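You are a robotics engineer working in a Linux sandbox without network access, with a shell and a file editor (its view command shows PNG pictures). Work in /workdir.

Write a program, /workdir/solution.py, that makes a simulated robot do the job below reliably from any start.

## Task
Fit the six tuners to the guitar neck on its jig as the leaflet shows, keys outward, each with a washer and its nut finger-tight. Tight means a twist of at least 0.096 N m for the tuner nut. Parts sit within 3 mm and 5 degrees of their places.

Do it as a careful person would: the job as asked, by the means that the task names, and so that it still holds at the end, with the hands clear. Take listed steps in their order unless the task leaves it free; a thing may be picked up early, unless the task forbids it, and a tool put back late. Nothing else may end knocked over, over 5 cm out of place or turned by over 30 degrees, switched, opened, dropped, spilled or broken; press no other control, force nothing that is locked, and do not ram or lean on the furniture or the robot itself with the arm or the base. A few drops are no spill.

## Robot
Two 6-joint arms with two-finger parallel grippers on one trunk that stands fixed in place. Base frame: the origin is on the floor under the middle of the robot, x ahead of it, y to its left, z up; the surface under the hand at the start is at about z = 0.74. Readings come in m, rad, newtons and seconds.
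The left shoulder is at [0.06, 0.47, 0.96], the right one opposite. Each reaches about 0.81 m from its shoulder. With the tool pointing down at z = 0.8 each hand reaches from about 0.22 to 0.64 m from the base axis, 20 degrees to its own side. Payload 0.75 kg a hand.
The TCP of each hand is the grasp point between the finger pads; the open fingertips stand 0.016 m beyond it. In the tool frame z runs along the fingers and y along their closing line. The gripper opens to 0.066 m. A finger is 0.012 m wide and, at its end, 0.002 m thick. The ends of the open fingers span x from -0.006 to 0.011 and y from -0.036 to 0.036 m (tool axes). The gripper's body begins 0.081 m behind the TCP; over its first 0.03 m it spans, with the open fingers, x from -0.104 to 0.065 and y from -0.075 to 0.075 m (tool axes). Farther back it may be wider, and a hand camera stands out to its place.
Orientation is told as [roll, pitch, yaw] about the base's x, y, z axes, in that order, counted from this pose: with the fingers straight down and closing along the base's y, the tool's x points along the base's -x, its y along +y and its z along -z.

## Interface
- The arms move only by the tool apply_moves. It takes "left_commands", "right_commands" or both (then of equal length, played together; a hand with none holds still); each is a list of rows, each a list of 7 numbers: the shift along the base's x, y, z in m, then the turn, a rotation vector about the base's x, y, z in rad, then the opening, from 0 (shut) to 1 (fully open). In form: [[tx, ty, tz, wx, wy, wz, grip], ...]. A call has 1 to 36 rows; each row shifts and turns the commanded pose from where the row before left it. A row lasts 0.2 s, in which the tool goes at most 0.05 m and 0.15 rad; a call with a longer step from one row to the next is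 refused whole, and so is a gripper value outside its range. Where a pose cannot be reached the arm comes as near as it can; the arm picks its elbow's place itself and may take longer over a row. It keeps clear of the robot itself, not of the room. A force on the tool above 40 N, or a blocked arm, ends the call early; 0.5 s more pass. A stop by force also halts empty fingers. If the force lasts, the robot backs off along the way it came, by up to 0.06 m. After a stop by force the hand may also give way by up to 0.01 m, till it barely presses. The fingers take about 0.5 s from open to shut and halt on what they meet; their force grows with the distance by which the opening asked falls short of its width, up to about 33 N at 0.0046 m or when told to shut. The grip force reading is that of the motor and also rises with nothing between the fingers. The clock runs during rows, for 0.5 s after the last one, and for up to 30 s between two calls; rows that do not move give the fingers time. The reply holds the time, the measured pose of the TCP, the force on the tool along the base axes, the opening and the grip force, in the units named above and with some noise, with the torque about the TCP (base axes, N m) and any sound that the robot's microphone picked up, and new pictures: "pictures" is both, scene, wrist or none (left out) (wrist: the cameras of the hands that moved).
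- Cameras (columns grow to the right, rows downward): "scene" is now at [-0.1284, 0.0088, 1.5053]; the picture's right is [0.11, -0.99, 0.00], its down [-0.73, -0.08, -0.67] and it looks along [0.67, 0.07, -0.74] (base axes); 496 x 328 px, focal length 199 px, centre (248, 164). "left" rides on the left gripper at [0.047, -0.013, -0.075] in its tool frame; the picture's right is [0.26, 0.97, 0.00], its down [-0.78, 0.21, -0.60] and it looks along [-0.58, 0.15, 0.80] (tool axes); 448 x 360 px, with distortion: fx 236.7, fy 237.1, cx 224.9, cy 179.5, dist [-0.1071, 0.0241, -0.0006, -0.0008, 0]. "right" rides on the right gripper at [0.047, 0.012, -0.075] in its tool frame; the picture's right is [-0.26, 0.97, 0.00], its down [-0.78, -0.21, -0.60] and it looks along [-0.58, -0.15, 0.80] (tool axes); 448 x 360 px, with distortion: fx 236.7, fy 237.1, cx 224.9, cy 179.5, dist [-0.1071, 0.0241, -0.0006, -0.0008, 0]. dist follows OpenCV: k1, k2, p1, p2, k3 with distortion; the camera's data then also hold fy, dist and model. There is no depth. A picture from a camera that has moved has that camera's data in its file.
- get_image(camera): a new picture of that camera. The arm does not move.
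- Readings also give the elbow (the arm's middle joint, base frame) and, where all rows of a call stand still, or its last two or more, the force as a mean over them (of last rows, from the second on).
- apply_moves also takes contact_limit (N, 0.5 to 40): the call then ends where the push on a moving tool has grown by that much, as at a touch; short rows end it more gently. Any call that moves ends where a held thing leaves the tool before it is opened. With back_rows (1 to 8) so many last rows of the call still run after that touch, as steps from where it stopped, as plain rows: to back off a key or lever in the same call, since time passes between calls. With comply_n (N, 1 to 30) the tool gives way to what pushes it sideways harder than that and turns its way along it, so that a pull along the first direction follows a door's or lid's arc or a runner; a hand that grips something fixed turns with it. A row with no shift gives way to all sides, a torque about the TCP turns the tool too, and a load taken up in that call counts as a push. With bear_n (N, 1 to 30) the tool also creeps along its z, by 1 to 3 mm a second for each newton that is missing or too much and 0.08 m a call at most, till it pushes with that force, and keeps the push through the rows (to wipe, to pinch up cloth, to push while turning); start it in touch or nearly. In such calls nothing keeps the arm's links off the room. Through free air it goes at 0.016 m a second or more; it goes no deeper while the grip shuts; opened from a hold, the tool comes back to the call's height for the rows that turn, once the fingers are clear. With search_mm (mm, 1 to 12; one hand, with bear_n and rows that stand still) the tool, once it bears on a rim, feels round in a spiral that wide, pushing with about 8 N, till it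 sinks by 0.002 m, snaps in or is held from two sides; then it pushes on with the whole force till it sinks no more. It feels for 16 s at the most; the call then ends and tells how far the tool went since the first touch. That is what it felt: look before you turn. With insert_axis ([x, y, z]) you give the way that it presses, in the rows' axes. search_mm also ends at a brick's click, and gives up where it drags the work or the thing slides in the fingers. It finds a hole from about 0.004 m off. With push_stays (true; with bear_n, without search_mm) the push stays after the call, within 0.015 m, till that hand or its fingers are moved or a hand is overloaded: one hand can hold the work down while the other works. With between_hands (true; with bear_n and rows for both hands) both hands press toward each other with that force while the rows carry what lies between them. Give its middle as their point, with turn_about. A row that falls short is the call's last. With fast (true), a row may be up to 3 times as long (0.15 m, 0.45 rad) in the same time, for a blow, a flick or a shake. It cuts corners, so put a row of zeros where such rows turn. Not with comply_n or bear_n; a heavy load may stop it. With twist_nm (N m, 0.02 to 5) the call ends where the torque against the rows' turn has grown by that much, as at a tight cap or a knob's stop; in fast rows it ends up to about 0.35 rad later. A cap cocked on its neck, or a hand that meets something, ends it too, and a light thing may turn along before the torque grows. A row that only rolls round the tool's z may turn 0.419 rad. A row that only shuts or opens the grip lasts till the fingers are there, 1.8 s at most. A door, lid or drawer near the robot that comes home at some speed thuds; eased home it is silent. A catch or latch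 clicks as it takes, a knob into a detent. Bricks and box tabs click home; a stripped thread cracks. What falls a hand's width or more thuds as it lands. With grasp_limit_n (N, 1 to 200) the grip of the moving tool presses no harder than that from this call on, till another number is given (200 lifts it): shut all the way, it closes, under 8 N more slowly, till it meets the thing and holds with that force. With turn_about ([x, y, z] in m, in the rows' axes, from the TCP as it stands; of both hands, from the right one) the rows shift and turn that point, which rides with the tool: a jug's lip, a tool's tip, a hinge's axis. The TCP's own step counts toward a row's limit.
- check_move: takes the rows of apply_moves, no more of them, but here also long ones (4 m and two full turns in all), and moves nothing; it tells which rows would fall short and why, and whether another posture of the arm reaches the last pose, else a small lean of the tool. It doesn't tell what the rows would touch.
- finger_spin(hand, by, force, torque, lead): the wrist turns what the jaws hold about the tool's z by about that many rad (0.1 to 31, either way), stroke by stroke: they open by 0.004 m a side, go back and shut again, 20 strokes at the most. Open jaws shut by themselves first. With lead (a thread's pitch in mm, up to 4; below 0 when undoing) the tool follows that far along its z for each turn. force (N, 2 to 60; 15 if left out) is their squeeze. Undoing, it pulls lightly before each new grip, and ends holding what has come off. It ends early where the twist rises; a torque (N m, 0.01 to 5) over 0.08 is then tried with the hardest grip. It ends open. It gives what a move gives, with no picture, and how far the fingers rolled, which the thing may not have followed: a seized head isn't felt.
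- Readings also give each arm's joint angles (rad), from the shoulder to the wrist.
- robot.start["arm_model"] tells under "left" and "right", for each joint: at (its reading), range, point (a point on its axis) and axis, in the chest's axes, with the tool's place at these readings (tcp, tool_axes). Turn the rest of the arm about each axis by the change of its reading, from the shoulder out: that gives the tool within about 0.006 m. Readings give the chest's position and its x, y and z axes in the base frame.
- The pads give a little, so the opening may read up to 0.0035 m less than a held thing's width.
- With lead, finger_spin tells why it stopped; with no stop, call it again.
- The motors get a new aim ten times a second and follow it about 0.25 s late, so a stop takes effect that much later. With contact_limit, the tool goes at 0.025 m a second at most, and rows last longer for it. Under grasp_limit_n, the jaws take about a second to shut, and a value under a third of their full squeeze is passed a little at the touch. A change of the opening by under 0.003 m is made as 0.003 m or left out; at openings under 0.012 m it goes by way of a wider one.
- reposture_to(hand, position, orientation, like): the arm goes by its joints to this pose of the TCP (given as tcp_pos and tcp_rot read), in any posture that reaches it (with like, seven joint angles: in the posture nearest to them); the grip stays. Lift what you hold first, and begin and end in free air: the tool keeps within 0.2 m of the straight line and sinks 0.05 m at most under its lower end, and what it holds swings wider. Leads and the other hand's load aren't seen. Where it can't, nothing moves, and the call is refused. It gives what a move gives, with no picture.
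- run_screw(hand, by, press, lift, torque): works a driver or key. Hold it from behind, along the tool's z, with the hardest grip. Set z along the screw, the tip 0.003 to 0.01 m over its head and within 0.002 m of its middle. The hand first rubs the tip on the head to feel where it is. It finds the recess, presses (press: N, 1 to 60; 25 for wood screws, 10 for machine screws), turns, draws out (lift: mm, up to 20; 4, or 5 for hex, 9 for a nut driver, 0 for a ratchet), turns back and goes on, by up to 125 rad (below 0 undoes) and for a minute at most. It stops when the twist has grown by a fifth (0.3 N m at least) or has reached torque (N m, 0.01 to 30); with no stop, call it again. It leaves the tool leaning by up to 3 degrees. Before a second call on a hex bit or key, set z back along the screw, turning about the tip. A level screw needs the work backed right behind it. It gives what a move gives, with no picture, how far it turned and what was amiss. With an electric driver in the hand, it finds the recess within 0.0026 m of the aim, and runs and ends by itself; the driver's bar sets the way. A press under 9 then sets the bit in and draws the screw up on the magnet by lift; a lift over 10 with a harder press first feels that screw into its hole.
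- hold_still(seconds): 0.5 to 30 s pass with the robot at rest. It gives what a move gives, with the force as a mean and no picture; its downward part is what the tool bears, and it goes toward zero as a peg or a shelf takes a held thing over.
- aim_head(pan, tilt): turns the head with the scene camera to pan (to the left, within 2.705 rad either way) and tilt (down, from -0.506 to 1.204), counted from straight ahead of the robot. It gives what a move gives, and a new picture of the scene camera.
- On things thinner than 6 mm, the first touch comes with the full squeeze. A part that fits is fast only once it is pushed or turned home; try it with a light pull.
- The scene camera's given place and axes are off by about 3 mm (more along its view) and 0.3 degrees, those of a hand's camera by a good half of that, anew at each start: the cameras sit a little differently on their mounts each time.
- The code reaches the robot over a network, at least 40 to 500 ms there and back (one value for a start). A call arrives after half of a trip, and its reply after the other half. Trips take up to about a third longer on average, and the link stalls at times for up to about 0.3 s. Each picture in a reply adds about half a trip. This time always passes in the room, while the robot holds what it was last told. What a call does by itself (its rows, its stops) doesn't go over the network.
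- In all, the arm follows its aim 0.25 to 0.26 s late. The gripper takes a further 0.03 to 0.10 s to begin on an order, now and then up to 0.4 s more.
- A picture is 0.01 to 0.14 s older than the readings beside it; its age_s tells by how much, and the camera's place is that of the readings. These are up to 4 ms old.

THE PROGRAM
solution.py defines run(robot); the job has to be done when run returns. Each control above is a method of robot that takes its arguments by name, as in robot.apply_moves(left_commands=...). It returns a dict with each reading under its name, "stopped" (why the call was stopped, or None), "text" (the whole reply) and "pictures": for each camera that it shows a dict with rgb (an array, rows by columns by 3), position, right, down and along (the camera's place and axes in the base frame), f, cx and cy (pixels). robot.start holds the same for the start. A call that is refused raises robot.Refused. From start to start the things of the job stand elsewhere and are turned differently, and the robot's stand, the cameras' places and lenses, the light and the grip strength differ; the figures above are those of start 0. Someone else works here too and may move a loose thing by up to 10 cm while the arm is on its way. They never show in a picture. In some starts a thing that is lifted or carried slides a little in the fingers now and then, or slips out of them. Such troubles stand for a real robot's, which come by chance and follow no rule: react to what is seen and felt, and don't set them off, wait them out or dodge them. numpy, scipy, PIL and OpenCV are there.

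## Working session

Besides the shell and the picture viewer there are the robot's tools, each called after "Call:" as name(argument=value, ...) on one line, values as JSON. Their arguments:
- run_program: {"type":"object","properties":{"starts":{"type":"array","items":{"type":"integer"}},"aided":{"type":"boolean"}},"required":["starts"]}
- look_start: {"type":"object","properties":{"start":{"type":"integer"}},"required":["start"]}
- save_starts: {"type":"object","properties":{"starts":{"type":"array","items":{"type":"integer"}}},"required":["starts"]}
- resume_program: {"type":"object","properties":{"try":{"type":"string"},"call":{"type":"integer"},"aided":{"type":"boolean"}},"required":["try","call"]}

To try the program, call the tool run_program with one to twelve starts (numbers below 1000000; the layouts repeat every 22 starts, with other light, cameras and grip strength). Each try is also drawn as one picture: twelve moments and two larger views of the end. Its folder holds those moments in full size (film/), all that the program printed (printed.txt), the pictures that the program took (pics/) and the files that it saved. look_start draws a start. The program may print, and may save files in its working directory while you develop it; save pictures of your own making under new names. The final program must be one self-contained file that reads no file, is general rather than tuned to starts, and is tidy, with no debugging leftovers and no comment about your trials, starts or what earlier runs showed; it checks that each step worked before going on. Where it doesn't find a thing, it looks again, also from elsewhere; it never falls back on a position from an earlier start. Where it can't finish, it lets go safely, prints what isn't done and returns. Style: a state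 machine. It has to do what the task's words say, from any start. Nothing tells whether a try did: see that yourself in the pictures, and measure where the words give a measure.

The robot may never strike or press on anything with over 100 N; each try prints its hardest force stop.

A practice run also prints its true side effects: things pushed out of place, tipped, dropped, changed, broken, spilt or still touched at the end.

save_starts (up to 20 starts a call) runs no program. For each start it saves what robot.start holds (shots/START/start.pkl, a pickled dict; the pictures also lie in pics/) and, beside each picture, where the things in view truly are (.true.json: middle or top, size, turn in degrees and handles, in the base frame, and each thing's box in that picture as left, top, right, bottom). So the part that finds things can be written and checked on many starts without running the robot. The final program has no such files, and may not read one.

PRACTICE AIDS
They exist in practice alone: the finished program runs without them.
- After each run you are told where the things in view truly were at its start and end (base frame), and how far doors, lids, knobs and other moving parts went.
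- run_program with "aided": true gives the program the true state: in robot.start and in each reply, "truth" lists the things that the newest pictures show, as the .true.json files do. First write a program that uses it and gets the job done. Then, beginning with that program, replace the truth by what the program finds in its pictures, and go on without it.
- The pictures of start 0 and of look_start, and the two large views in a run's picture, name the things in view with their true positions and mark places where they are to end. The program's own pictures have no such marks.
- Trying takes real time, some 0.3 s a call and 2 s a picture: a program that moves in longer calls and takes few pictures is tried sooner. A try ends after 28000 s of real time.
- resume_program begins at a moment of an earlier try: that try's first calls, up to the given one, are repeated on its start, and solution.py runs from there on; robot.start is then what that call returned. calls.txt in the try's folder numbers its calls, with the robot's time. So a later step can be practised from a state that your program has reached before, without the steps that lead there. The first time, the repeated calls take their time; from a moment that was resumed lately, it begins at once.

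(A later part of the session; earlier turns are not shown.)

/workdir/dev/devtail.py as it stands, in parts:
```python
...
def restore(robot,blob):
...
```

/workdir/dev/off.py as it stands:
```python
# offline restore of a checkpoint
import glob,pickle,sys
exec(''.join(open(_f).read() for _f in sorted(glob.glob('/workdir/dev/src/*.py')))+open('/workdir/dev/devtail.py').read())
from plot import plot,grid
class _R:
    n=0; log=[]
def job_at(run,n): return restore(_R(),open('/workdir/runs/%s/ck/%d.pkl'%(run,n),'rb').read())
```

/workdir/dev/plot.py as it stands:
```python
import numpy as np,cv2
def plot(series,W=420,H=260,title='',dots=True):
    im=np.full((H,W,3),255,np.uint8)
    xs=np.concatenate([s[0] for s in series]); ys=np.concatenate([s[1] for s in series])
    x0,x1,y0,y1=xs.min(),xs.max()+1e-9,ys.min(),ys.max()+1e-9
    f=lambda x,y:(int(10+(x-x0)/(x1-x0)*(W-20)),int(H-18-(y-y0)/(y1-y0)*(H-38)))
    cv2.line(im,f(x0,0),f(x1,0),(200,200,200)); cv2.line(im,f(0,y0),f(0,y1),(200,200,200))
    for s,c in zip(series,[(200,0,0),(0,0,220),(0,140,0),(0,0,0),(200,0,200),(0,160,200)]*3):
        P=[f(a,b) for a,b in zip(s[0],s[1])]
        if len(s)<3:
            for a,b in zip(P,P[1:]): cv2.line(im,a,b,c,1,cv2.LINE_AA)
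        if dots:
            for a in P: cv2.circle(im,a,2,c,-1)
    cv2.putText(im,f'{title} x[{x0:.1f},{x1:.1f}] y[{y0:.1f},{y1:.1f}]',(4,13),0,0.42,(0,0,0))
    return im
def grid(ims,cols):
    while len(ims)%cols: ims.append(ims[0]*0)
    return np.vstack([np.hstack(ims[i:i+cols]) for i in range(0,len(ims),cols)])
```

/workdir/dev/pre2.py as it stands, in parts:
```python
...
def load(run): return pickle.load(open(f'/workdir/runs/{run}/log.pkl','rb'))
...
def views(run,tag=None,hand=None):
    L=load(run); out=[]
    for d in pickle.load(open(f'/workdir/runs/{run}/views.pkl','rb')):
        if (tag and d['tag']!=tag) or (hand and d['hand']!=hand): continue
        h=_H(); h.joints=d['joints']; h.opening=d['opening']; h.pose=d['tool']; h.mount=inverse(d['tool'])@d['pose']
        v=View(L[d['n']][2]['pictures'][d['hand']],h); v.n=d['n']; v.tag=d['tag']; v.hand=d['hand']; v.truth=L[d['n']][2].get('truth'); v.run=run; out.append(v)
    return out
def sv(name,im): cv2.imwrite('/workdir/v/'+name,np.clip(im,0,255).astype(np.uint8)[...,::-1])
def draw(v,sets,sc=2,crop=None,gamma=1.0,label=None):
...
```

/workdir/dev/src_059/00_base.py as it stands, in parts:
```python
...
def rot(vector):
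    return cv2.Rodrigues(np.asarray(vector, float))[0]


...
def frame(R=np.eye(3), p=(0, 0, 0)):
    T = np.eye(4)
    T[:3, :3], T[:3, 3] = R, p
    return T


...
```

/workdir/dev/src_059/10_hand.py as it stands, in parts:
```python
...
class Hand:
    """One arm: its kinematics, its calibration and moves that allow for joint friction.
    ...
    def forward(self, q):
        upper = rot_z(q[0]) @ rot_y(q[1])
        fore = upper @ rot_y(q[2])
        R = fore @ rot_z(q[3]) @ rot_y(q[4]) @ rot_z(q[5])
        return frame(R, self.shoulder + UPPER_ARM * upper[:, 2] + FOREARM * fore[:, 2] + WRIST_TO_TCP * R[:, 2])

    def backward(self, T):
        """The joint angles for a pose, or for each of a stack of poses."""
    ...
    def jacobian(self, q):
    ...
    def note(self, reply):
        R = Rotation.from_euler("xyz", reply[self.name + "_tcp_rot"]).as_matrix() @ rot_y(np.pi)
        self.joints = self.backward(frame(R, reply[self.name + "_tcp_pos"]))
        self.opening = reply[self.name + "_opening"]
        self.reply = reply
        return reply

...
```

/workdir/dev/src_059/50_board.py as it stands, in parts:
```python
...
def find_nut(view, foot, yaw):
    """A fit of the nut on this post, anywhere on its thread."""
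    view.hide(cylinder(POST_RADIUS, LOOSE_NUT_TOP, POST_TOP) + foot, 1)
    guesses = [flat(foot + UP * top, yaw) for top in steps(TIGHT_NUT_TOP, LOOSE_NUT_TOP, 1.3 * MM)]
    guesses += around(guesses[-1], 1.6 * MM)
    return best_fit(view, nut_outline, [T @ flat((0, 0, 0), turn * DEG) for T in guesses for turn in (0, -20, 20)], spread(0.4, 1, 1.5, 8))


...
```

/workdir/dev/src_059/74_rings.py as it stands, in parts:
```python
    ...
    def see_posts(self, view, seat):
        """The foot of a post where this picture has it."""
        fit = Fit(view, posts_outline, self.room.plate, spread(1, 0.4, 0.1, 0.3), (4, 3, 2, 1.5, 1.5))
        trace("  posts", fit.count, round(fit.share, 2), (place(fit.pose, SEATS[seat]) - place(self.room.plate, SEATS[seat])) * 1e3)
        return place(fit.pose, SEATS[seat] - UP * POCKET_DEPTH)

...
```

```bash
cd /workdir && grep -n "^plan washer\|^before\|^after\|^washer\|^== search\|lifted" runs/059_start66/out.txt | head -40 | cut -c1-170; cd dev; cat > t6.py <<'E'
import pickle,sys
L=pickle.load(open('/workdir/runs/%s/log.pkl'%sys.argv[1],'rb'))
last={}
for n,e in enumerate(L):
    t=e[2].get('truth')
    if t:
        w=sorted((round(x['centre'][0],3),round(x['centre'][1],3),x['centre'][2],x['tilt']) for x in t if x['name']=='fibre washer')
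        if n>int(sys.argv[2]) and n<int(sys.argv[3]) and w!=last: print(n,w); last=w
E
python3 t6.py 059_start66 700 1000 | cut -c1-220 | tail -22
```

```text
11:== search_tuners [32]
172:plan washer 5 right [ 584.81 -307.13] lean -12 yaws 43 40 cost 1.62 peg 
176:  lifted [0.72 0.67 7.46] op 17.6 [([0.581, -0.302, 0.769], 1)] []
184:before [([0.518, -0.122, 0.779], 0)]
188:after True [([0.517, -0.122, 0.779], 0)]
189:washer 10 109
193:plan washer 4 right [ 585.72 -273.67] lean 22 yaws 178 240 cost 1.76 peg 
197:  lifted [0.62 1.32 8.61] op 17.6 [([0.582, -0.27, 0.77], 3)] []
205:before [([0.568, -0.122, 0.783], 26)]
209:after True [([0.567, -0.122, 0.779], 0)]
210:washer 11 95
214:plan washer 3 right [ 617.7  -308.87] lean 12 yaws -136 190 cost 1.78 peg 
218:  lifted [-0.05 -0.39  7.25] op 17.6 [([0.615, -0.306, 0.768], 2)] [0.752]
226:before [([0.518, -0.084, 0.783], 27)]
230:after True [([0.518, -0.084, 0.779], 0)]
231:washer 11 93
235:plan washer 1 right [ 618.27 -275.54] lean 22 yaws 179 250 cost 1.82 peg 
239:  lifted [ 0.63 -0.89  7.8 ] op 17.6 [([0.614, -0.275, 0.769], 1)] [0.752]
247:before [([0.518, -0.045, 0.779], 0)]
251:after True [([0.518, -0.046, 0.779], 0)]
252:washer 10 96
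256:plan washer 0 right [ 651.26 -278.57] lean 30 yaws 180 240 cost 2.19 peg 
260:  lifted [ 0.08 -1.22  9.25] op 17.6 [([0.647, -0.278, 0.77], 0)] [0.752]
268:before [([0.568, -0.046, 0.783], 27)]
272:after True [([0.568, -0.046, 0.779], 0)]
273:washer 11 96
277:plan washer 2 right [ 650.41 -314.72] lean 22 yaws 164 240 cost 2.30 peg 
281:  lifted [-0.11 -0.23  8.25] op 16.6 [([0.646, -0.313, 0.769], 1)] [0.752]
289:before [([0.568, -0.084, 0.783], 32)]
293:after True [([0.568, -0.084, 0.779], 0)]
294:washer 11 104
302:  lifted [0.3  0.31 6.78] op 13.7 [([0.612, -0.379, 0.77], 1)] [0.752]
380:  lifted [ 0.22 -0.22  8.89] op 13.7 [([0.612, -0.345, 0.773], 1)] [0.752]
504:  lifted [-0.28  0.83 10.01] op 13.7 [([0.578, -0.346, 0.773], 1)] [0.752]
702:  lifted [ 0.14 -0.01  7.34] op 13.7 [([0.644, -0.38, 0.771], 1)] [0.752]
888:  lifted [ 0.61  0.07 10.14] op 13.7 [([0.578, -0.38, 0.774], 2)] [0.752]
1068:  lifted [-0.35  0.5  10.59] op 13.7 [([0.644, -0.347, 0.774], 2)] [0.752]
941 [(0.518, -0.084, 0.779, 0), (0.518, -0.046, 0.779, 0), (0.568, -0.122, 0.779, 0), (0.568, -0.084, 0.779, 0), (0.568, -0.046, 0.779, 0)]
945 [(0.517, -0.084, 0.779, 1), (0.518, -0.046, 0.779, 1), (0.568, -0.122, 0.779, 1), (0.568, -0.084, 0.779, 1), (0.568, -0.046, 0.779, 1)]
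946 [(0.517, -0.085, 0.779, 0), (0.518, -0.046, 0.779, 0), (0.568, -0.122, 0.779, 0), (0.568, -0.084, 0.779, 0), (0.568, -0.046, 0.779, 0)]
949 [(0.518, -0.084, 0.779, 0), (0.518, -0.046, 0.779, 0), (0.568, -0.122, 0.779, 0), (0.568, -0.084, 0.779, 0), (0.568, -0.046, 0.779, 0)]
959 [(0.518, -0.084, 0.779, 0), (0.518, -0.046, 0.779, 0), (0.567, -0.122, 0.779, 0), (0.568, -0.084, 0.779, 0), (0.568, -0.046, 0.779, 0)]
961 [(0.518, -0.084, 0.779, 0), (0.518, -0.046, 0.779, 0), (0.567, -0.122, 0.779, 0), (0.568, -0.085, 0.779, 0), (0.568, -0.046, 0.779, 0)]
962 [(0.518, -0.084, 0.779, 0), (0.518, -0.046, 0.779, 0), (0.568, -0.122, 0.779, 0), (0.568, -0.084, 0.779, 0), (0.568, -0.046, 0.779, 0)]
966 [(0.518, -0.084, 0.779, 0), (0.518, -0.046, 0.779, 0), (0.567, -0.122, 0.779, 0), (0.568, -0.084, 0.779, 0), (0.568, -0.046, 0.779, 0)]
967 [(0.518, -0.084, 0.779, 0), (0.518, -0.046, 0.779, 0), (0.567, -0.122, 0.779, 0), (0.568, -0.085, 0.779, 0), (0.568, -0.046, 0.779, 0)]
968 [(0.518, -0.084, 0.779, 0), (0.518, -0.046, 0.779, 0), (0.567, -0.122, 0.779, 0), (0.568, -0.084, 0.779, 0), (0.568, -0.046, 0.779, 0)]
970 [(0.518, -0.084, 0.779, 0), (0.518, -0.046, 0.779, 0), (0.567, -0.122, 0.779, 0), (0.567, -0.085, 0.779, 0), (0.568, -0.046, 0.779, 0)]
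971 [(0.518, -0.084, 0.779, 0), (0.518, -0.046, 0.779, 0), (0.567, -0.122, 0.779, 0), (0.568, -0.084, 0.779, 0), (0.568, -0.046, 0.779, 0)]
976 [(0.518, -0.084, 0.779, 0), (0.518, -0.046, 0.779, 0), (0.567, -0.122, 0.779, 0), (0.567, -0.084, 0.779, 0), (0.568, -0.046, 0.779, 0)]
980 [(0.518, -0.084, 0.779, 0), (0.518, -0.046, 0.779, 0), (0.567, -0.122, 0.779, 0), (0.567, -0.085, 0.779, 0), (0.568, -0.046, 0.779, 0)]
981 [(0.518, -0.084, 0.779, 0), (0.518, -0.046, 0.779, 0), (0.567, -0.122, 0.779, 0), (0.568, -0.084, 0.779, 0), (0.568, -0.046, 0.779, 0)]
982 [(0.518, -0.084, 0.779, 0), (0.518, -0.046, 0.779, 0), (0.567, -0.122, 0.779, 0), (0.567, -0.084, 0.779, 0), (0.568, -0.046, 0.779, 0)]
986 [(0.517, -0.084, 0.779, 0), (0.518, -0.046, 0.779, 0), (0.568, -0.122, 0.779, 0), (0.568, -0.084, 0.779, 0), (0.568, -0.046, 0.779, 0)]
987 [(0.517, -0.084, 0.779, 0), (0.518, -0.046, 0.779, 0), (0.567, -0.122, 0.779, 0), (0.568, -0.084, 0.779, 0), (0.568, -0.046, 0.779, 0)]
988 [(0.517, -0.084, 0.779, 0), (0.518, -0.046, 0.779, 0), (0.567, -0.122, 0.779, 0), (0.567, -0.084, 0.779, 0), (0.568, -0.046, 0.779, 0)]
991 [(0.517, -0.084, 0.779, 0), (0.518, -0.046, 0.779, 0), (0.568, -0.122, 0.779, 0), (0.568, -0.084, 0.779, 0), (0.568, -0.046, 0.779, 0)]
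996 [(0.517, -0.084, 0.779, 0), (0.518, -0.046, 0.779, 0), (0.567, -0.122, 0.779, 0), (0.568, -0.084, 0.779, 0), (0.568, -0.046, 0.779, 0)]
997 [(0.518, -0.084, 0.779, 0), (0.518, -0.046, 0.779, 0), (0.567, -0.122, 0.779, 0), (0.568, -0.084, 0.779, 0), (0.568, -0.046, 0.779, 0)]
```

```bash
cd /workdir/dev; cat > t6.py <<'E'
# watch one washer (by place) through a run
import pickle,sys,numpy as np
L=pickle.load(open('/workdir/runs/%s/log.pkl'%sys.argv[1],'rb'))
seats=[(0.518,-0.122),(0.518,-0.084)]
for s in seats:
  last=None
  for n,e in enumerate(L):
    t=e[2].get('truth')
    if t and n>650:
        w=[x for x in t if x['name']=='fibre washer' and np.hypot(x['centre'][0]-s[0],x['centre'][1]-s[1])<0.015]
        k=len(w)
        if k!=last and n<1400: print(s,n,[(x['centre'],x['tilt']) for x in w], [(x['centre'][2]) for x in t if x['name']=='tuner nut' and np.hypot(x['centre'][0]-s[0],x['centre'][1]-s[1])<0.015]); last=k
stray=set()
for n,e in enumerate(L):
    for x in e[2].get('truth') or []:
        if x['name']=='fibre washer' and n>900 and abs(x['centre'][2]-0.779)>0.0015:
            key=tuple(np.round(x['centre'],2))
            if key not in stray: stray.add(key); print('stray',n,x['centre'],x['tilt'])
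E
python3 t6.py 059_start66 | cut -c1-220 | tail -42; grep -n "^==" ../runs/059_start66/out.txt | sed -n '68,135p' | cut -d= -f3 | tr '\n' ';'
```

```text
(0.518, -0.122) 651 [] []
(0.518, -0.122) 662 [([0.518, -0.122, 0.779], 0)] []
(0.518, -0.122) 690 [] []
(0.518, -0.122) 719 [([0.518, -0.122, 0.779], 0)] []
(0.518, -0.122) 752 [] []
(0.518, -0.122) 771 [([0.518, -0.122, 0.779], 0)] [0.808]
(0.518, -0.122) 882 [] [0.781]
(0.518, -0.084) 651 [] []
(0.518, -0.084) 662 [([0.518, -0.084, 0.779], 0)] []
(0.518, -0.084) 690 [] []
(0.518, -0.084) 748 [([0.519, -0.084, 0.779], 0)] []
(0.518, -0.084) 750 [] []
(0.518, -0.084) 771 [([0.519, -0.084, 0.779], 0)] []
(0.518, -0.084) 904 [] []
(0.518, -0.084) 920 [([0.517, -0.084, 0.779], 0)] [0.805]
(0.518, -0.084) 1015 [] [0.784]
stray 1015 [0.496, -0.082, 0.763] 0
stray 1038 [0.518, -0.046, 0.781] 2
 next_step [399]; find_neck [399]; check_tuners [401]; find_neck [405]; pick_neck [407]; carry_neck [415]; align_neck [421]; lower_neck [442]; check_neck [451]; next_step [452]; choose_ring [452]; pick_ring [455]; place_ring [465]; press_washer [483]; check_washer [496]; next_step [497]; choose_ring [497]; pick_ring [499]; place_ring [509]; press_washer [534]; check_washer [550]; next_step [551]; choose_ring [551]; pick_ring [553]; place_ring [564]; press_washer [585]; check_washer [595]; next_step [596]; choose_ring [596]; pick_ring [598]; place_ring [609]; press_washer [625]; check_washer [640]; next_step [641]; choose_ring [641]; pick_ring [643]; place_ring [658]; press_washer [678]; check_washer [687]; next_step [688]; choose_ring [688]; pick_ring [690]; place_ring [715]; press_washer [737]; check_washer [747]; next_step [748]; choose_ring [748]; pick_ring [750]; place_ring [767]; plan_strokes [787]; check_nut [788]; grip_nut [790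]; turn_nut [791]; grip_nut [796]; turn_nut [798]; grip_nut [803]; turn_nut [804]; grip_nut [809]; turn_nut [810]; grip_nut [815]; turn_nut [819]; grip_nut [824]; turn_nut [828]; grip_nut [833]; turn_nut [835]; grip_nut [840]; turn_nut [843]; grip_nut [856];
```

```bash
cd /workdir/dev; cat > t6.py <<'E'
import pickle,sys,numpy as np
L=pickle.load(open('/workdir/runs/%s/log.pkl'%sys.argv[1],'rb'))
exec(open('off.py').read())
for s,(a,b) in (((0.518,-0.122),(850,885)),((0.518,-0.084),(1005,1019))):
  for n in range(a,b):
    e=L[n]; t=e[2].get('truth') or []
    near=lambda name:[(x['centre'],x['tilt']) for x in t if x['name']==name and np.hypot(x['centre'][0]-s[0],x['centre'][1]-s[1])<0.03]
    k=e[1]; rows=k.get('right_commands')
    r=e[2]
    print(n,e[0][:5],len(rows) if rows else '',{a:b for a,b in k.items() if 'comm' not in a},'z %.4f'%r['right_tcp_pos'][2] if 'right_tcp_pos' in r else '', 'op %.1f'%(r['right_opening']*1e3) if 'right_opening' in r else '',near('fibre washer'),[x[0][2] for x in near('tuner nut')])
E
python3 t6.py 059_start66 | cut -c1-190; sed -n '/== grip_nut \[833/,/== leave_nut/p' ../runs/059_start66/out.txt | grep -v "^==" | head -12 | cut -c1-150;  sed -n '/== grip_nut \[100/,/== leave_nut/p' ../runs/059_start66/out.txt | head -16 | cut -c1-150
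```

```text
850 apply 4 {'twist_nm': 0.1, 'grasp_limit_n': 23} z 0.7962 op 13.3 [([0.527, -0.132, 0.731], 90)] [0.783]
851 apply 4 {'twist_nm': 0.1, 'grasp_limit_n': 23} z 0.7963 op 13.3 [([0.527, -0.132, 0.731], 90)] [0.783]
852 apply 4 {'twist_nm': 0.1, 'grasp_limit_n': 23} z 0.7961 op 13.3 [([0.527, -0.132, 0.731], 90)] [0.782]
853 apply 4 {'twist_nm': 0.1, 'grasp_limit_n': 23} z 0.7957 op 13.3 [([0.527, -0.132, 0.731], 90)] [0.782]
854 apply 1 {} z 0.7964 op 30.2 [([0.527, -0.132, 0.731], 90)] [0.782]
855 apply 36 {} z 0.7990 op 30.2 [([0.527, -0.132, 0.731], 90)] [0.782]
856 apply 4 {} z 0.7980 op 30.2 [([0.527, -0.132, 0.731], 90)] [0.782]
857 apply 1 {} z 0.7982 op 30.2 [([0.527, -0.132, 0.731], 90)] [0.782]
858 apply 1 {} z 0.7977 op 30.2 [([0.527, -0.132, 0.731], 90)] [0.782]
859 apply 1 {'grasp_limit_n': 8} z 0.7978 op 13.7 [([0.527, -0.132, 0.731], 90)] [0.782]
860 apply 5 {'twist_nm': 0.1, 'grasp_limit_n': 23} z 0.7977 op 13.3 [([0.527, -0.132, 0.731], 90)] [0.782]
861 apply 4 {'twist_nm': 0.1, 'grasp_limit_n': 23} z 0.7979 op 13.3 [([0.527, -0.132, 0.731], 90)] [0.782]
862 apply 4 {'twist_nm': 0.1, 'grasp_limit_n': 23} z 0.7981 op 13.3 [([0.527, -0.132, 0.731], 90)] [0.782]
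863 apply 4 {'twist_nm': 0.1, 'grasp_limit_n': 23} z 0.7978 op 13.3 [([0.527, -0.132, 0.731], 90)] [0.782]
864 apply 4 {'twist_nm': 0.1, 'grasp_limit_n': 23} z 0.7979 op 13.3 [([0.527, -0.132, 0.731], 90)] [0.782]
865 apply 4 {'twist_nm': 0.1, 'grasp_limit_n': 23} z 0.7976 op 13.3 [([0.527, -0.132, 0.731], 90)] [0.782]
866 apply 4 {'twist_nm': 0.1, 'grasp_limit_n': 23} z 0.7974 op 13.3 [([0.527, -0.132, 0.731], 90)] [0.782]
867 apply 4 {'twist_nm': 0.1, 'grasp_limit_n': 23} z 0.7972 op 13.3 [([0.527, -0.132, 0.731], 90)] [0.782]
868 apply 4 {'twist_nm': 0.1, 'grasp_limit_n': 23} z 0.7973 op 13.3 [([0.527, -0.132, 0.731], 90)] [0.781]
869 apply 4 {'twist_nm': 0.1, 'grasp_limit_n': 23} z 0.7972 op 13.3 [([0.527, -0.132, 0.731], 90)] [0.781]
870 apply 1 {} z 0.7975 op 30.2 [([0.527, -0.132, 0.731], 90)] [0.781]
871 apply 36 {} z 0.7996 op 30.2 [([0.527, -0.132, 0.731], 90)] [0.781]
872 apply 4 {} z 0.7996 op 30.2 [([0.527, -0.132, 0.731], 90)] [0.781]
873 apply 1 {} z 0.7994 op 30.2 [([0.527, -0.132, 0.731], 90)] [0.781]
874 apply 1 {} z 0.7983 op 30.2 [([0.527, -0.132, 0.731], 90)] [0.781]
875 apply 1 {'grasp_limit_n': 8} z 0.7971 op 13.7 [([0.527, -0.132, 0.731], 90)] [0.781]
876 apply 4 {'twist_nm': 0.1, 'grasp_limit_n': 23} z 0.7988 op 13.3 [([0.527, -0.132, 0.731], 90)] [0.783]
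877 apply 4 {'twist_nm': 0.1, 'grasp_limit_n': 23} z 0.7977 op 13.3 [([0.527, -0.132, 0.731], 90)] [0.782]
878 apply 4 {'twist_nm': 0.1, 'grasp_limit_n': 23} z 0.7980 op 14.4 [([0.527, -0.132, 0.731], 90)] [0.782]
879 apply 1 {} z 0.7980 op 30.2 [([0.527, -0.132, 0.731], 90)] [0.781]
880 apply 3 {} z 0.8117 op 30.2 [([0.527, -0.132, 0.731], 90)] [0.781]
881 apply 1 {} z 0.8125 op 45.4 [([0.527, -0.132, 0.731], 90)] [0.781]
882 get_i  {'camera': 'right'}   [] [0.781]
883 apply 10 {} z 0.8098 op 30.2 [] [0.781]
884 apply 1 {} z 0.8016 op 30.2 [] [0.781]
1005 apply 16 {} z 0.8006 op 30.2 [([0.517, -0.084, 0.779], 0)] [0.784]
1006 apply 1 {'grasp_limit_n': 8} z 0.8012 op 13.7 [([0.517, -0.084, 0.779], 0)] [0.784]
1007 apply 16 {'twist_nm': 0.1, 'grasp_limit_n': 23} z 0.7984 op 13.3 [([0.517, -0.084, 0.779], 0)] [0.784]
1008 apply 1 {} z 0.7995 op 30.2 [([0.517, -0.084, 0.779], 0)] [0.784]
1009 apply 16 {} z 0.8019 op 30.2 [([0.517, -0.084, 0.779], 0)] [0.784]
1010 apply 1 {} z 0.7997 op 30.2 [([0.517, -0.084, 0.779], 0)] [0.784]
1011 apply 1 {} z 0.7989 op 30.2 [([0.517, -0.084, 0.779], 0)] [0.784]
1012 apply 1 {} z 0.8034 op 30.2 [([0.517, -0.084, 0.779], 0)] [0.784]
1013 apply 1 {} z 0.8029 op 30.2 [([0.517, -0.084, 0.779], 0)] [0.784]
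1014 apply 1 {} z 0.8014 op 30.2 [([0.517, -0.084, 0.779], 0)] [0.784]
1015 apply 1 {'grasp_limit_n': 8} z 0.7989 op 14.0 [([0.496, -0.082, 0.763], 0)] [0.784]
1016 apply 16 {'twist_nm': 0.1, 'grasp_limit_n': 23} z 0.7962 op 13.3 [([0.497, -0.082, 0.763], 2)] [0.784]
1017 apply 1 {} z 0.7971 op 30.2 [([0.497, -0.082, 0.763], 3)] [0.784]
1018 apply 16 {} z 0.8004 op 30.2 [([0.497, -0.082, 0.763], 3)] [0.784]
top 35.26 yaw 540 True 2 [ 0.25 -0.94 -1.59] op 13.7
     turned 300 [-0.34 -0.93 -0.93] op 13.3 0.14 [(0.783, 30.0)]  
top 34.43 yaw 540 True 3 [ 0.12 -0.54  1.49] op 13.7
     turned 300 [ 0.26 -0.54  2.64] op 13.3 0.1 [(0.782, 91.0)]  
top 33.60 yaw 541 True 3 [ 1.51 -0.44  0.47] op 13.7
     turned 300 [0.   0.22 1.19] op 13.3 0.16 [(0.781, 151.0)]  
top 32.76 yaw 540 True 3 [ 0.92 -1.31  1.19] op 13.7
     turned 89 [-0.38 -4.07  0.18] op 14.4 0.39 [(0.782, 75.0)] RESISTED 
== grip_nut [1005]
top 35.85 yaw 455 True 1 [-0.98  0.02 -0.31] op 13.7
== turn_nut [1006]
     turned 120 [ 0.27 -0.73 -0.07] op 13.3 0.15 [(0.784, 66.0)]  
== grip_nut [1009]
top 35.52 yaw 456 True 6 [0.03 0.05 1.86] op 14.0
== turn_nut [1015]
     turned 120 [ 0.14 -0.69  2.02] op 13.3 0.16 [(0.784, -54.0)]  
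== grip_nut [1018]
top 35.19 yaw 455 True 1 [-1.09  0.01 -0.17] op 13.7
== turn_nut [1019]
     turned 120 [-0.19 -0.61 -0.11] op 13.3 0.17 [(0.783, -174.0)]  
== grip_nut [1022]
top 34.85 yaw 455 True 1 [-1.6  -1.22 -0.94] op 13.7
== turn_nut [1023]
     turned 120 [-0.91 -0.1  -1.32] op 13.3 0.09 [(0.783, 66.0)]  
```

```bash
cd /workdir/dev; cat > t7.py <<'E'
import pickle,sys,numpy as np,glob,re
rows=[]
for run in sorted(glob.glob('/workdir/runs/05[79]_start*')):
    L=pickle.load(open(run+'/log.pkl','rb')); n=0; hand=None; lean=0
    for l in open(run+'/out.txt'):
        m=re.match(r'== grip_nut \[(\d+)',l)
        if m: n=int(m.group(1))
        if l.startswith('strokes'): hand=l.split()[1]; lean=float(l.split()[3])
        m=re.match(r'top ([\d.]+) yaw (\S+) (\w+) (\d+) \[(.*)\] op ([\d.]+)',l)
        if m:
            top=float(m.group(1)); k=n+int(m.group(4)); e=[float(x) for x in m.group(5).split()]
            goal=max(top-6.2,29.55)-27.65
            dz=(L[k][2][hand+'_tcp_pos'][2]-L[k-1][2][hand+'_tcp_pos'][2])*1e3 if hand+'_tcp_pos' in L[k-1][2] else 0
            lastrow=L[k-1][1].get(hand+'_commands',[[0]*7])
            rows.append((run[-7:],k,top,goal,goal-e[2],dz,float(m.group(6)),lean,int(m.group(4)),lastrow[-1][2]*1e3,len(lastrow)))
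low=[r for r in rows if r[3]<2.0]
h=np.array([r[4] for r in low]); dz=np.array([r[5] for r in low])
print(len(rows),len(low),'height pct',np.percentile(h,[0,1,5,25,50,75,95,99,100]).round(2),'dz',np.percentile(dz,[0,1,5,25,50,75,95,99,100]).round(2))
for r in sorted(rows,key=lambda r:r[4])[:22]: print(r[0],r[1],'top %.1f h %.2f dz %.2f op %.1f lean %.0f calls %d lastrow %.1f n %d'%(r[2],*r[4:]))
print('bad grips',[(r[0],round(r[2]-27.65-r[4],1),r[6],r[7]) for r in rows if abs(r[6]-14)>=1])
ov=np.array([r[2]-27.65-r[4] for r in rows if abs(r[6]-14)<1]); print('overlap ok',np.percentile(ov,[0,0.2,1,5,50]).round(2))
for name,sel in (('last down',[r for r in low if r[10]==1 and r[9]<-0.5]),('last up',[r for r in low if r[10]==1 and r[9]>0.5]),('arc',[r for r in low if r[10]>1])):
    print(name,len(sel),np.percentile([r[5] for r in sel],[0,5,50,95,100]).round(2))
E
python3 t7.py | cut -c1-400
```

```text
1961 650 height pct [-1.38 -0.71  0.09  1.27  1.89  2.46  3.78  4.75  6.93] dz [-3.1  -2.65 -2.05 -0.7   0.    0.4   1.7   2.75  4.6 ]
start27 1336 top 36.3 h -1.57 dz -3.60 op 16.5 lean -15 calls 2 lastrow 2.3 n 1
start22 1080 top 37.0 h -1.48 dz -5.20 op 16.1 lean -15 calls 3 lastrow 2.9 n 1
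start84 1037 top 34.1 h -1.38 dz -3.00 op 17.2 lean 0 calls 4 lastrow -0.4 n 1
start69 1299 top 33.9 h -1.23 dz -2.80 op 16.1 lean -34 calls 3 lastrow -2.2 n 1
start23 1365 top 34.1 h -1.05 dz -2.60 op 16.1 lean -28 calls 2 lastrow -10.3 n 1
start28 1085 top 36.2 h -0.93 dz -3.10 op 16.4 lean 0 calls 3 lastrow -1.5 n 1
start25 843 top 34.1 h -0.86 dz -2.20 op 16.7 lean 0 calls 3 lastrow -2.9 n 1
start74 918 top 35.3 h -0.86 dz -3.00 op 16.5 lean 0 calls 8 lastrow 0.8 n 1
start34 1162 top 34.0 h -0.85 dz -2.70 op 13.8 lean -22 calls 2 lastrow 1.7 n 1
start34 1117 top 36.3 h -0.78 dz -2.90 op 13.8 lean -22 calls 3 lastrow -0.5 n 1
start66 1036 top 34.2 h -0.71 dz -2.10 op 13.7 lean -15 calls 2 lastrow 0.2 n 1
start66 1083 top 33.9 h -0.71 dz -2.90 op 13.7 lean -15 calls 3 lastrow -1.4 n 1
start79 1034 top 34.0 h -0.71 dz -3.10 op 14.3 lean -28 calls 3 lastrow -1.8 n 1
start83 852 top 34.0 h -0.69 dz -2.60 op 17.3 lean 0 calls 3 lastrow -2.9 n 1
start27 1386 top 34.0 h -0.66 dz -2.00 op 14.9 lean -15 calls 3 lastrow -0.2 n 1
start34 1444 top 35.3 h -0.63 dz -2.40 op 16.1 lean -22 calls 3 lastrow -1.9 n 1
start66 1875 top 35.5 h -0.51 dz -2.00 op 13.7 lean -28 calls 4 lastrow 1.6 n 1
start66 1593 top 35.1 h -0.49 dz -1.90 op 13.7 lean -22 calls 3 lastrow 1.2 n 1
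start66 1290 top 35.9 h -0.46 dz -3.00 op 13.7 lean -15 calls 4 lastrow 0.1 n 1
start66 2180 top 35.4 h -0.43 dz -2.20 op 13.7 lean -28 calls 4 lastrow 2.0 n 1
start79 1642 top 35.0 h -0.40 dz -1.70 op 13.8 lean -39 calls 5 lastrow 0.3 n 1
start23 842 top 35.3 h -0.38 dz -1.90 op 13.8 lean 0 calls 7 lastrow 0.1 n 1
bad grips [('start22', 10.8, 16.1, -14.999999999999998), ('start23', 7.5, 16.1, -28.0), ('start25', 7.3, 16.7, 0.0), ('start25', 6.1, 16.7, 0.0), ('start27', 10.2, 16.5, -14.999999999999998), ('start28', 9.5, 16.4, 0.0), ('start34', 6.2, 15.6, -14.999999999999998), ('start34', 8.3, 16.1, -22.0), ('start34', 7.2, 16.1, -22.0), ('start66', -0.7, 5.0, 0.0), ('start66', 4.5, 15.1, -14.999999999999998)
overlap ok [0.77 1.87 2.61 3.72 5.62]
last down 274 [-3.1  -2.13 -0.1   1.94  4.6 ]
last up 151 [-3.   -2.   -0.3   1.85  4.3 ]
arc 84 [-1.6  -0.4   0.3   0.99  1.2 ]
```

```bash
cd /workdir/dev; cat > t8.py <<'E'
exec(open('off.py').read())
import re
out=[]
for run in sorted(glob.glob('/workdir/runs/059_start*')):
    L=pickle.load(open(run+'/log.pkl','rb'))
    class R: start=L[0][2]
    H={h:Hand(R,h) for h in ('left','right')}
    cmd={h:H[h].forward(H[h].joints) for h in H}
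    for n,(name,k,r) in enumerate(L):
        if name!='apply_moves': continue
        for h in H:
            rows=k.get(h+'_commands')
            q0=H[h].joints.copy(); p0=H[h].forward(q0)
            if not rows: continue
            H[h].note(r); p1=H[h].forward(H[h].joints)
            if k.get('grasp_limit_n')==8:
                qa=H[h].backward(cmd[h])
                out.append(dict(run=run[-7:],n=n,h=h,q=q0,slack=qa-q0,dq=H[h].joints-q0,dp=(p1-p0)[:3,3],off=(cmd[h]-p0)[:3,3],op=r[h+'_opening'],dt=r['time']-L[n-1][2]['time'] if 'time' in L[n-1][2] else 0,stops=stops))
            for row in rows: cmd[h]=frame(rot(row[3:6])@cmd[h][:3,:3],cmd[h][:3,3]+row[:3])
            if r['stopped']: cmd[h]=p1; stops+=1
        if n<3: stops=0
pickle.dump(out,open('t8.pkl','wb'))
print(len(out))
ims=[]
for run in sorted({o['run'] for o in out})[:8]:
    O=[o for o in out if o['run']==run]
    ims.append(plot([(np.array([o['off'][2] for o in O if o['stops']==s])*1e3,np.array([o['dp'][2] for o in O if o['stops']==s])*1e3,1) for s in sorted({o['stops'] for o in O})],title=run))
cv2.imwrite('/workdir/v/a.png',grid(ims,3))
E
python3 t8.py; grep -o "commanded pose.*" ../runs/059_start66/out.txt | head -2; python3 - <<'E'
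import pickle
L=pickle.load(open('/workdir/runs/059_start66/log.pkl','rb'))
print(L[1015][2]['text']); print(L[1015][2].keys())
E
```

```text
1114
commanded pose is now the measured one
commanded pose is now the measured one']
time: 1836.5
left_tcp_pos: [0.2853, 0.5139, 0.9612]
left_tcp_rot: [-0.018, 0.035, -0.005]
left_ft_force: [0.5, 0.2, 0.1]
left_mean force: [0.04, -0.08, -0.04]
left_moment: [-0.02, 0.0, -0.01]
left_opening: 0.0619
left_grasp_force: 0.0
left_joint angles: [-0.201, -0.344, 0.0, 2.26, 0.01, 1.264, -0.209]
left_elbow: [0.0161, 0.461, 1.263]
right_tcp_pos: [0.5172, -0.0861, 0.7989]
right_tcp_rot: [0.037, -0.279, 1.63]
right_ft_force: [0.4, -0.7, -0.1]
right_mean force: [3.05, 1.55, -0.82]
right_moment: [0.13, -0.04, 0.12]
right_opening: 0.014
right_grasp_force: 7.0
right_joint angles: [0.614, 0.993, 0.0, 0.857, 0.276, 1.189, -1.112]
right_elbow: [0.2921, -0.3061, 1.0739]
right joints allow a turn about the tool's z of: [4.014, -1.92]
chest position: [0.0002, 0.0001, 0.9601]
chest axes: [[1.0, 0.0, -0.0001], [0.0, 1.0, 0.0], [0.0001, 0.0, 1.0]]
head pan, tilt: [0.0, 0.899]
dict_keys(['stopped', 'text', 'time', 'left_tcp_pos', 'left_tcp_rot', 'left_ft_force', 'left_mean force', 'left_moment', 'left_opening', 'left_grasp_force', 'left_joint angles', 'left_elbow', 'right_tcp_pos', 'right_tcp_rot', 'right_ft_force', 'right_mean force', 'right_moment', 'right_opening', 'right_grasp_force', 'right_joint angles', 'right_elbow', "right joints allow a turn about the tool's z of", 'chest position', 'chest axes', 'head pan, tilt', 'truth', 'pictures'])
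```

View /workdir/v/a.png

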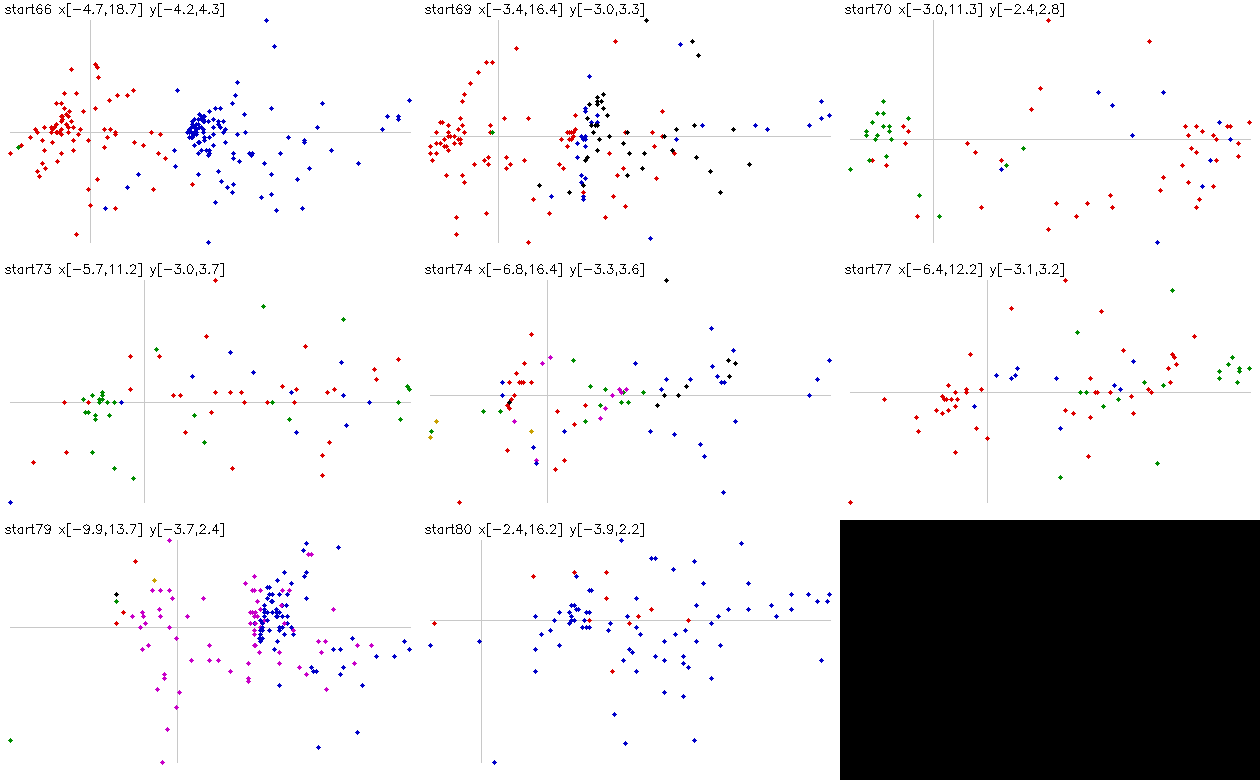

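```bash
cd /workdir/dev; cat > t8.py <<'E'
exec(open('off.py').read())
import re
out=[]
for run in sorted(glob.glob('/workdir/runs/059_start*')):
    L=pickle.load(open(run+'/log.pkl','rb'))
    class R: start=L[0][2]
    H={h:Hand(R,h) for h in ('left','right')}
    cmd={h:H[h].forward(H[h].joints) for h in H}; hist={h:[] for h in H}
    for n,(name,k,r) in enumerate(L):
        if name!='apply_moves': continue
        for h in H:
            rows=k.get(h+'_commands')
            q0=H[h].joints.copy(); p0=H[h].forward(q0)
            if not rows: continue
            H[h].note(r); p1=H[h].forward(H[h].joints); qa=H[h].backward(cmd[h])
            for row in rows: cmd[h]=frame(rot(row[3:6])@cmd[h][:3,:3],cmd[h][:3,3]+row[:3])
            hist[h].append((H[h].joints-q0,H[h].backward(cmd[h])-qa,np.abs(np.array(rows)[:,3:6]).max()>0,len(rows)))
            if k.get('grasp_limit_n')==8:
                out.append(dict(run=run[-7:],n=n,h=h,q=q0,slack=qa-q0,hist=hist[h][-8:],dq=H[h].joints-q0,dp=(p1-p0)[:3,3],off=(cmd[h]-p0)[:3,3],op=r[h+'_opening'],stops=stops,J=H[h].jacobian(q0)))
            if r['stopped']: cmd[h]=p1; stops+=1
        if n<3: stops=0
pickle.dump(out,open('t8.pkl','wb'))
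ims=[]
nud=[o for o in out if not o['hist'][-2][2]]; arc=[o for o in out if o['hist'][-2][2]]
def since(o,i,j):
    s=0
    for e in o['hist'][-2::-1]:
        if e[2]: break
        s+=e[i][j]
    return s
for j in (1,2,4):
    f=lambda O,g:np.array([g(o) for o in O])*1e3
    ims.append(plot([(f(O,lambda o:o['slack'][j]),f(O,lambda o:o['dq'][j]),1) for O in (nud,arc)],title='j%d slack'%j))
    ims.append(plot([(f(nud,lambda o:since(o,1,j)),f(nud,lambda o:o['dq'][j]),1)],title='j%d cmd since arc'%j))
    ims.append(plot([(f(nud,lambda o:o['hist'][-2][0][j]),f(nud,lambda o:o['dq'][j]),1)],title='j%d last dq'%j))
cv2.imwrite('/workdir/v/a.png',grid(ims,3))
for O in (nud,arc): print(len(O),np.std([o['dq'] for o in O],0)*1e3,np.std([o['dq']*o['J'][2] for o in O],0)*1e3,np.std([o['dp'] for o in O],0)*1e3)
E
python3 t8.py
```

```text
823 [1.92 2.49 6.84 3.9  6.24 5.11] [0.   1.48 2.19 0.16 0.27 0.  ] [1.   1.01 1.27]
291 [1.27 3.87 7.23 3.4  6.21 3.81] [0.   2.28 2.3  0.15 0.25 0.  ] [0.8  0.84 0.5 ]
```

View /workdir/v/a.png

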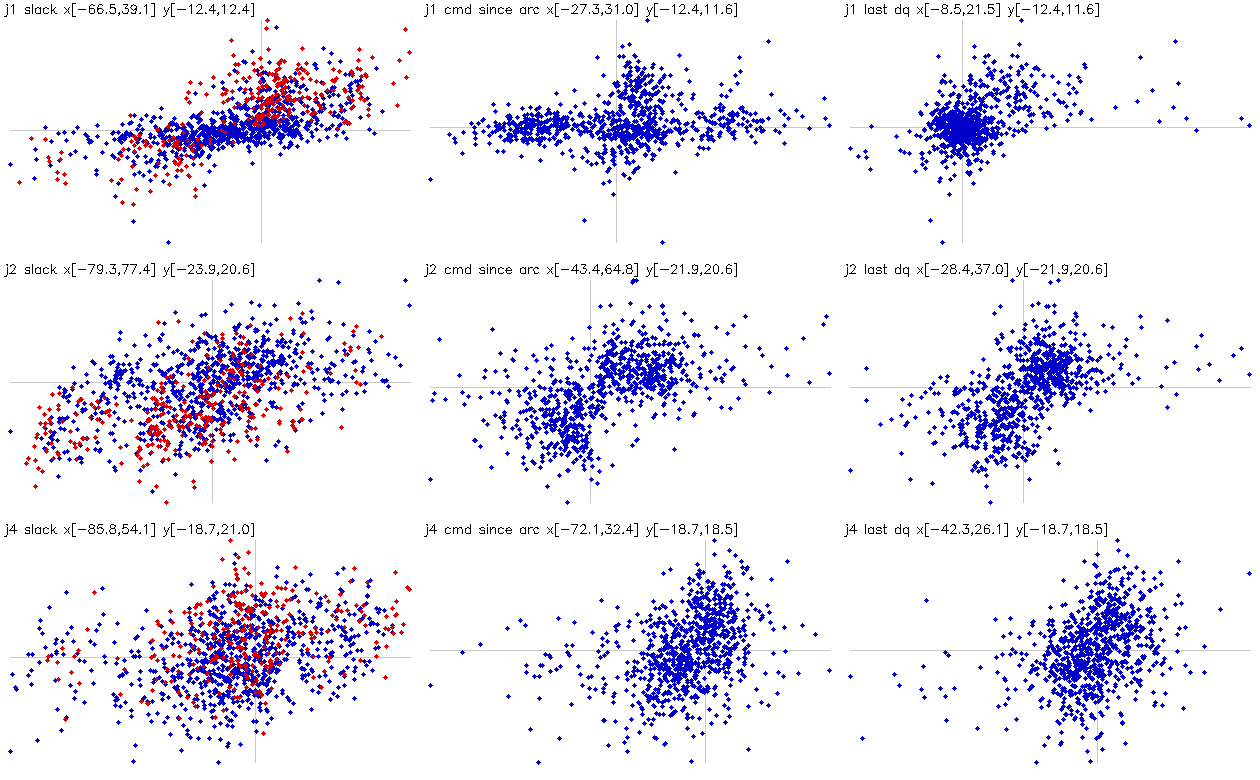

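```bash
cd /workdir/dev; cat > t9.py <<'E'
import pickle,glob,numpy as np
first=[];second=[];full={}
for run in sorted(glob.glob('/workdir/runs/05[79]_start*')):
    L=pickle.load(open(run+'/log.pkl','rb'))
    def still(n):
        if L[n][0]!='apply_moves': return None
        for h in ('left','right'):
            r=L[n][1].get(h+'_commands')
            if r and len(r)==1 and not any(r[0][:6]): return h
    for n in range(3,len(L)):
        h=still(n)
        if h and L[n][1].get('grasp_limit_n')==200: full.setdefault(run[-7:],[]).append(L[n][2][h+'_grasp_force'])
        if h and L[n][1].get('grasp_limit_n') in (10,) and still(n-1)==h and L[n-2][0]=='apply_moves':
            z=[L[k][2][h+'_tcp_pos'][2]*1e3 for k in (n-2,n-1,n)]
            first.append(z[1]-z[0]); second.append(z[2]-z[1])
print(len(first),np.std(first),np.std(second),np.percentile(second,[0,1,5,50,95,99,100]),np.polyfit(first,second,1),np.std(second-np.polyval(np.polyfit(first,second,1),first)))
print({k:round(np.median(v)) for k,v in full.items()})
E
python3 t9.py; cat > t10.py <<'E'
exec(open('pre2.py').read())
V=[v for v in views('059_start81') if v.n in (1822,1896,1898,1899)]
ims=[]
for v in V:
    t=[x for x in v.truth if x['name']=='tuner nut' and abs(x['centre'][1]-0.104)<0.01 and abs(x['centre'][0]-0.468)<0.01]
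    print(v.n,v.tag,v.hand,t[0]['centre'] if t else None)
    ims.append(draw(v,[],4,([0.468,0.104,0.785],60)))
sv('a.png',np.hstack(ims))
E
python3 t10.py
```

```text
114 0.474820761245051 0.48666110117106715 [-1.7   -1.187 -0.835  0.     0.9    1.361  1.5  ] [0.31666786 0.01592111] 0.4628506832398091
{'start22': 33, 'start23': 28, 'start24': 22, 'start25': 33, 'start27': 25, 'start28': 30, 'start31': 24, 'start32': 33, 'start34': 24, 'start35': 33, 'start37': 24, 'start38': 33, 'start66': 26, 'start69': 22, 'start70': 28, 'start73': 33, 'start74': 33, 'start77': 33, 'start79': 30, 'start80': 33, 'start81': 33, 'start83': 33, 'start84': 33, 'start85': 33}
1822 check_nut left [0.468, 0.104, 0.789]
1896 check_nut left [0.468, 0.104, 0.783]
1898 search_ring left [0.468, 0.104, 0.783]
```

View /workdir/v/a.png

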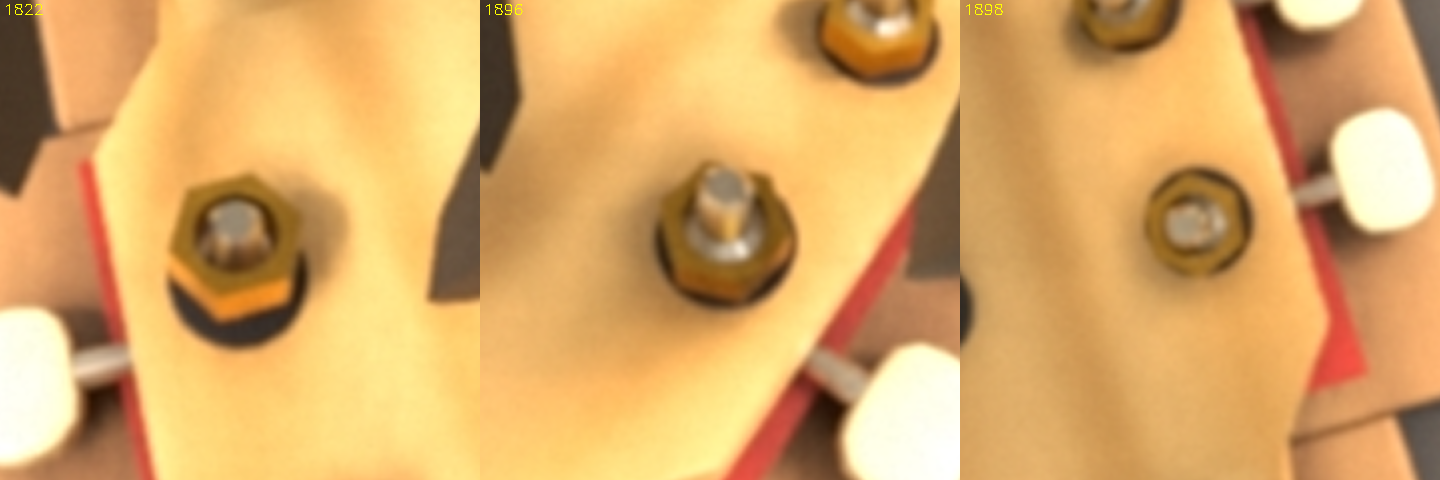

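```bash
cd /workdir/dev; cat > t11.py <<'E'
import re,glob,numpy as np,cv2
from plot import plot,grid
R=[];shares=[]
for run in sorted(glob.glob('/workdir/runs/05[79]_start*')):
    free=[]
    for l in open(run+'/out.txt'):
        if l.startswith('strokes'): lean=float(l.split()[3]); free=[]
        m=re.match(r'nut (\d+) ([\d.]+) .* expected ([\d.]+)',l)
        if m: shares.append((float(m.group(3)),float(m.group(2))))
        m=re.match(r'top ([\d.]+) yaw (\S+) (\w+) (\d+) \[(.*)\] op ([\d.]+)',l)
        if m: top=float(m.group(1)); h=max(top-6.2,29.55)-27.65-float(m.group(5).split()[2])
        m=re.match(r'\s+turned (-?\d+) \[(.*?)\] op ([\d.]+) (-?[\d.]+) (.*)',l)
        if m:
            M=float(m.group(4))
            if 'RESISTED' not in l: free.append(M)
            elif 'trial' in l and free: R.append((lean,6.3-h,M-np.median(free[-6:]),M,float(m.group(3)),float(m.group(1))))
R=np.array(R); P=R[R[:,3]>0.1]
print(len(R),len(P),'net pct',np.percentile(P[:,2],[0,5,25,50,75,100]))
s=np.array(shares); print('share loose',np.percentile(s[s[:,0]>38,1],[0,1,5,50]),'low',np.percentile(s[s[:,0]<38,1],[0,1,5,50]))
g=lambda Q,a,b:[(Q[k][:,a],Q[k][:,b]*100,1) for k in (Q[:,0]>-10,(Q[:,0]<=-10)&(Q[:,0]>-30),Q[:,0]<=-30)]
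cv2.imwrite('/workdir/v/a.png',grid([plot(g(P,1,2),title='overlap/net'),plot(g(P,4,2),title='op/net'),plot(g(P,5,2),title='turned/net')],3))
E
python3 t11.py; cat > t12.py <<'E'
exec(open('pre2.py').read()); trace=lambda *a:None
import re
S=[]
for run in ('059_start81','059_start66','059_start79','059_start70','059_start83'):
    exec(open('devtail.py').read().split("RESUMES=[]")[0]); trace=lambda *a:None
    class _R: n=0; log=[]
    for v in views(run,'check_washer'):
        job,_=restore(_R(),open('/workdir/runs/%s/ck/%d.pkl'%(run,v.n-1),'rb').read())
        foot=job.see_posts(v,job.seat); S.append(round(find_nut(v,foot,0).share,2))
print(sorted(S))
E
python3 t12.py
```

```text
126 73 net pct [-0.025  0.023  0.11   0.15   0.19   0.33 ]
share loose [0.51   0.5534 0.663  0.86  ] low [0.45   0.5146 0.61   0.78  ]
[0.22, 0.26, 0.29, 0.3, 0.3, 0.31, 0.32, 0.32, 0.33, 0.33, 0.34, 0.34, 0.36, 0.36, 0.36, 0.37, 0.38, 0.38, 0.38, 0.39, 0.39, 0.39, 0.4, 0.4, 0.41, 0.41, 0.41, 0.43, 0.45, 0.49]
```

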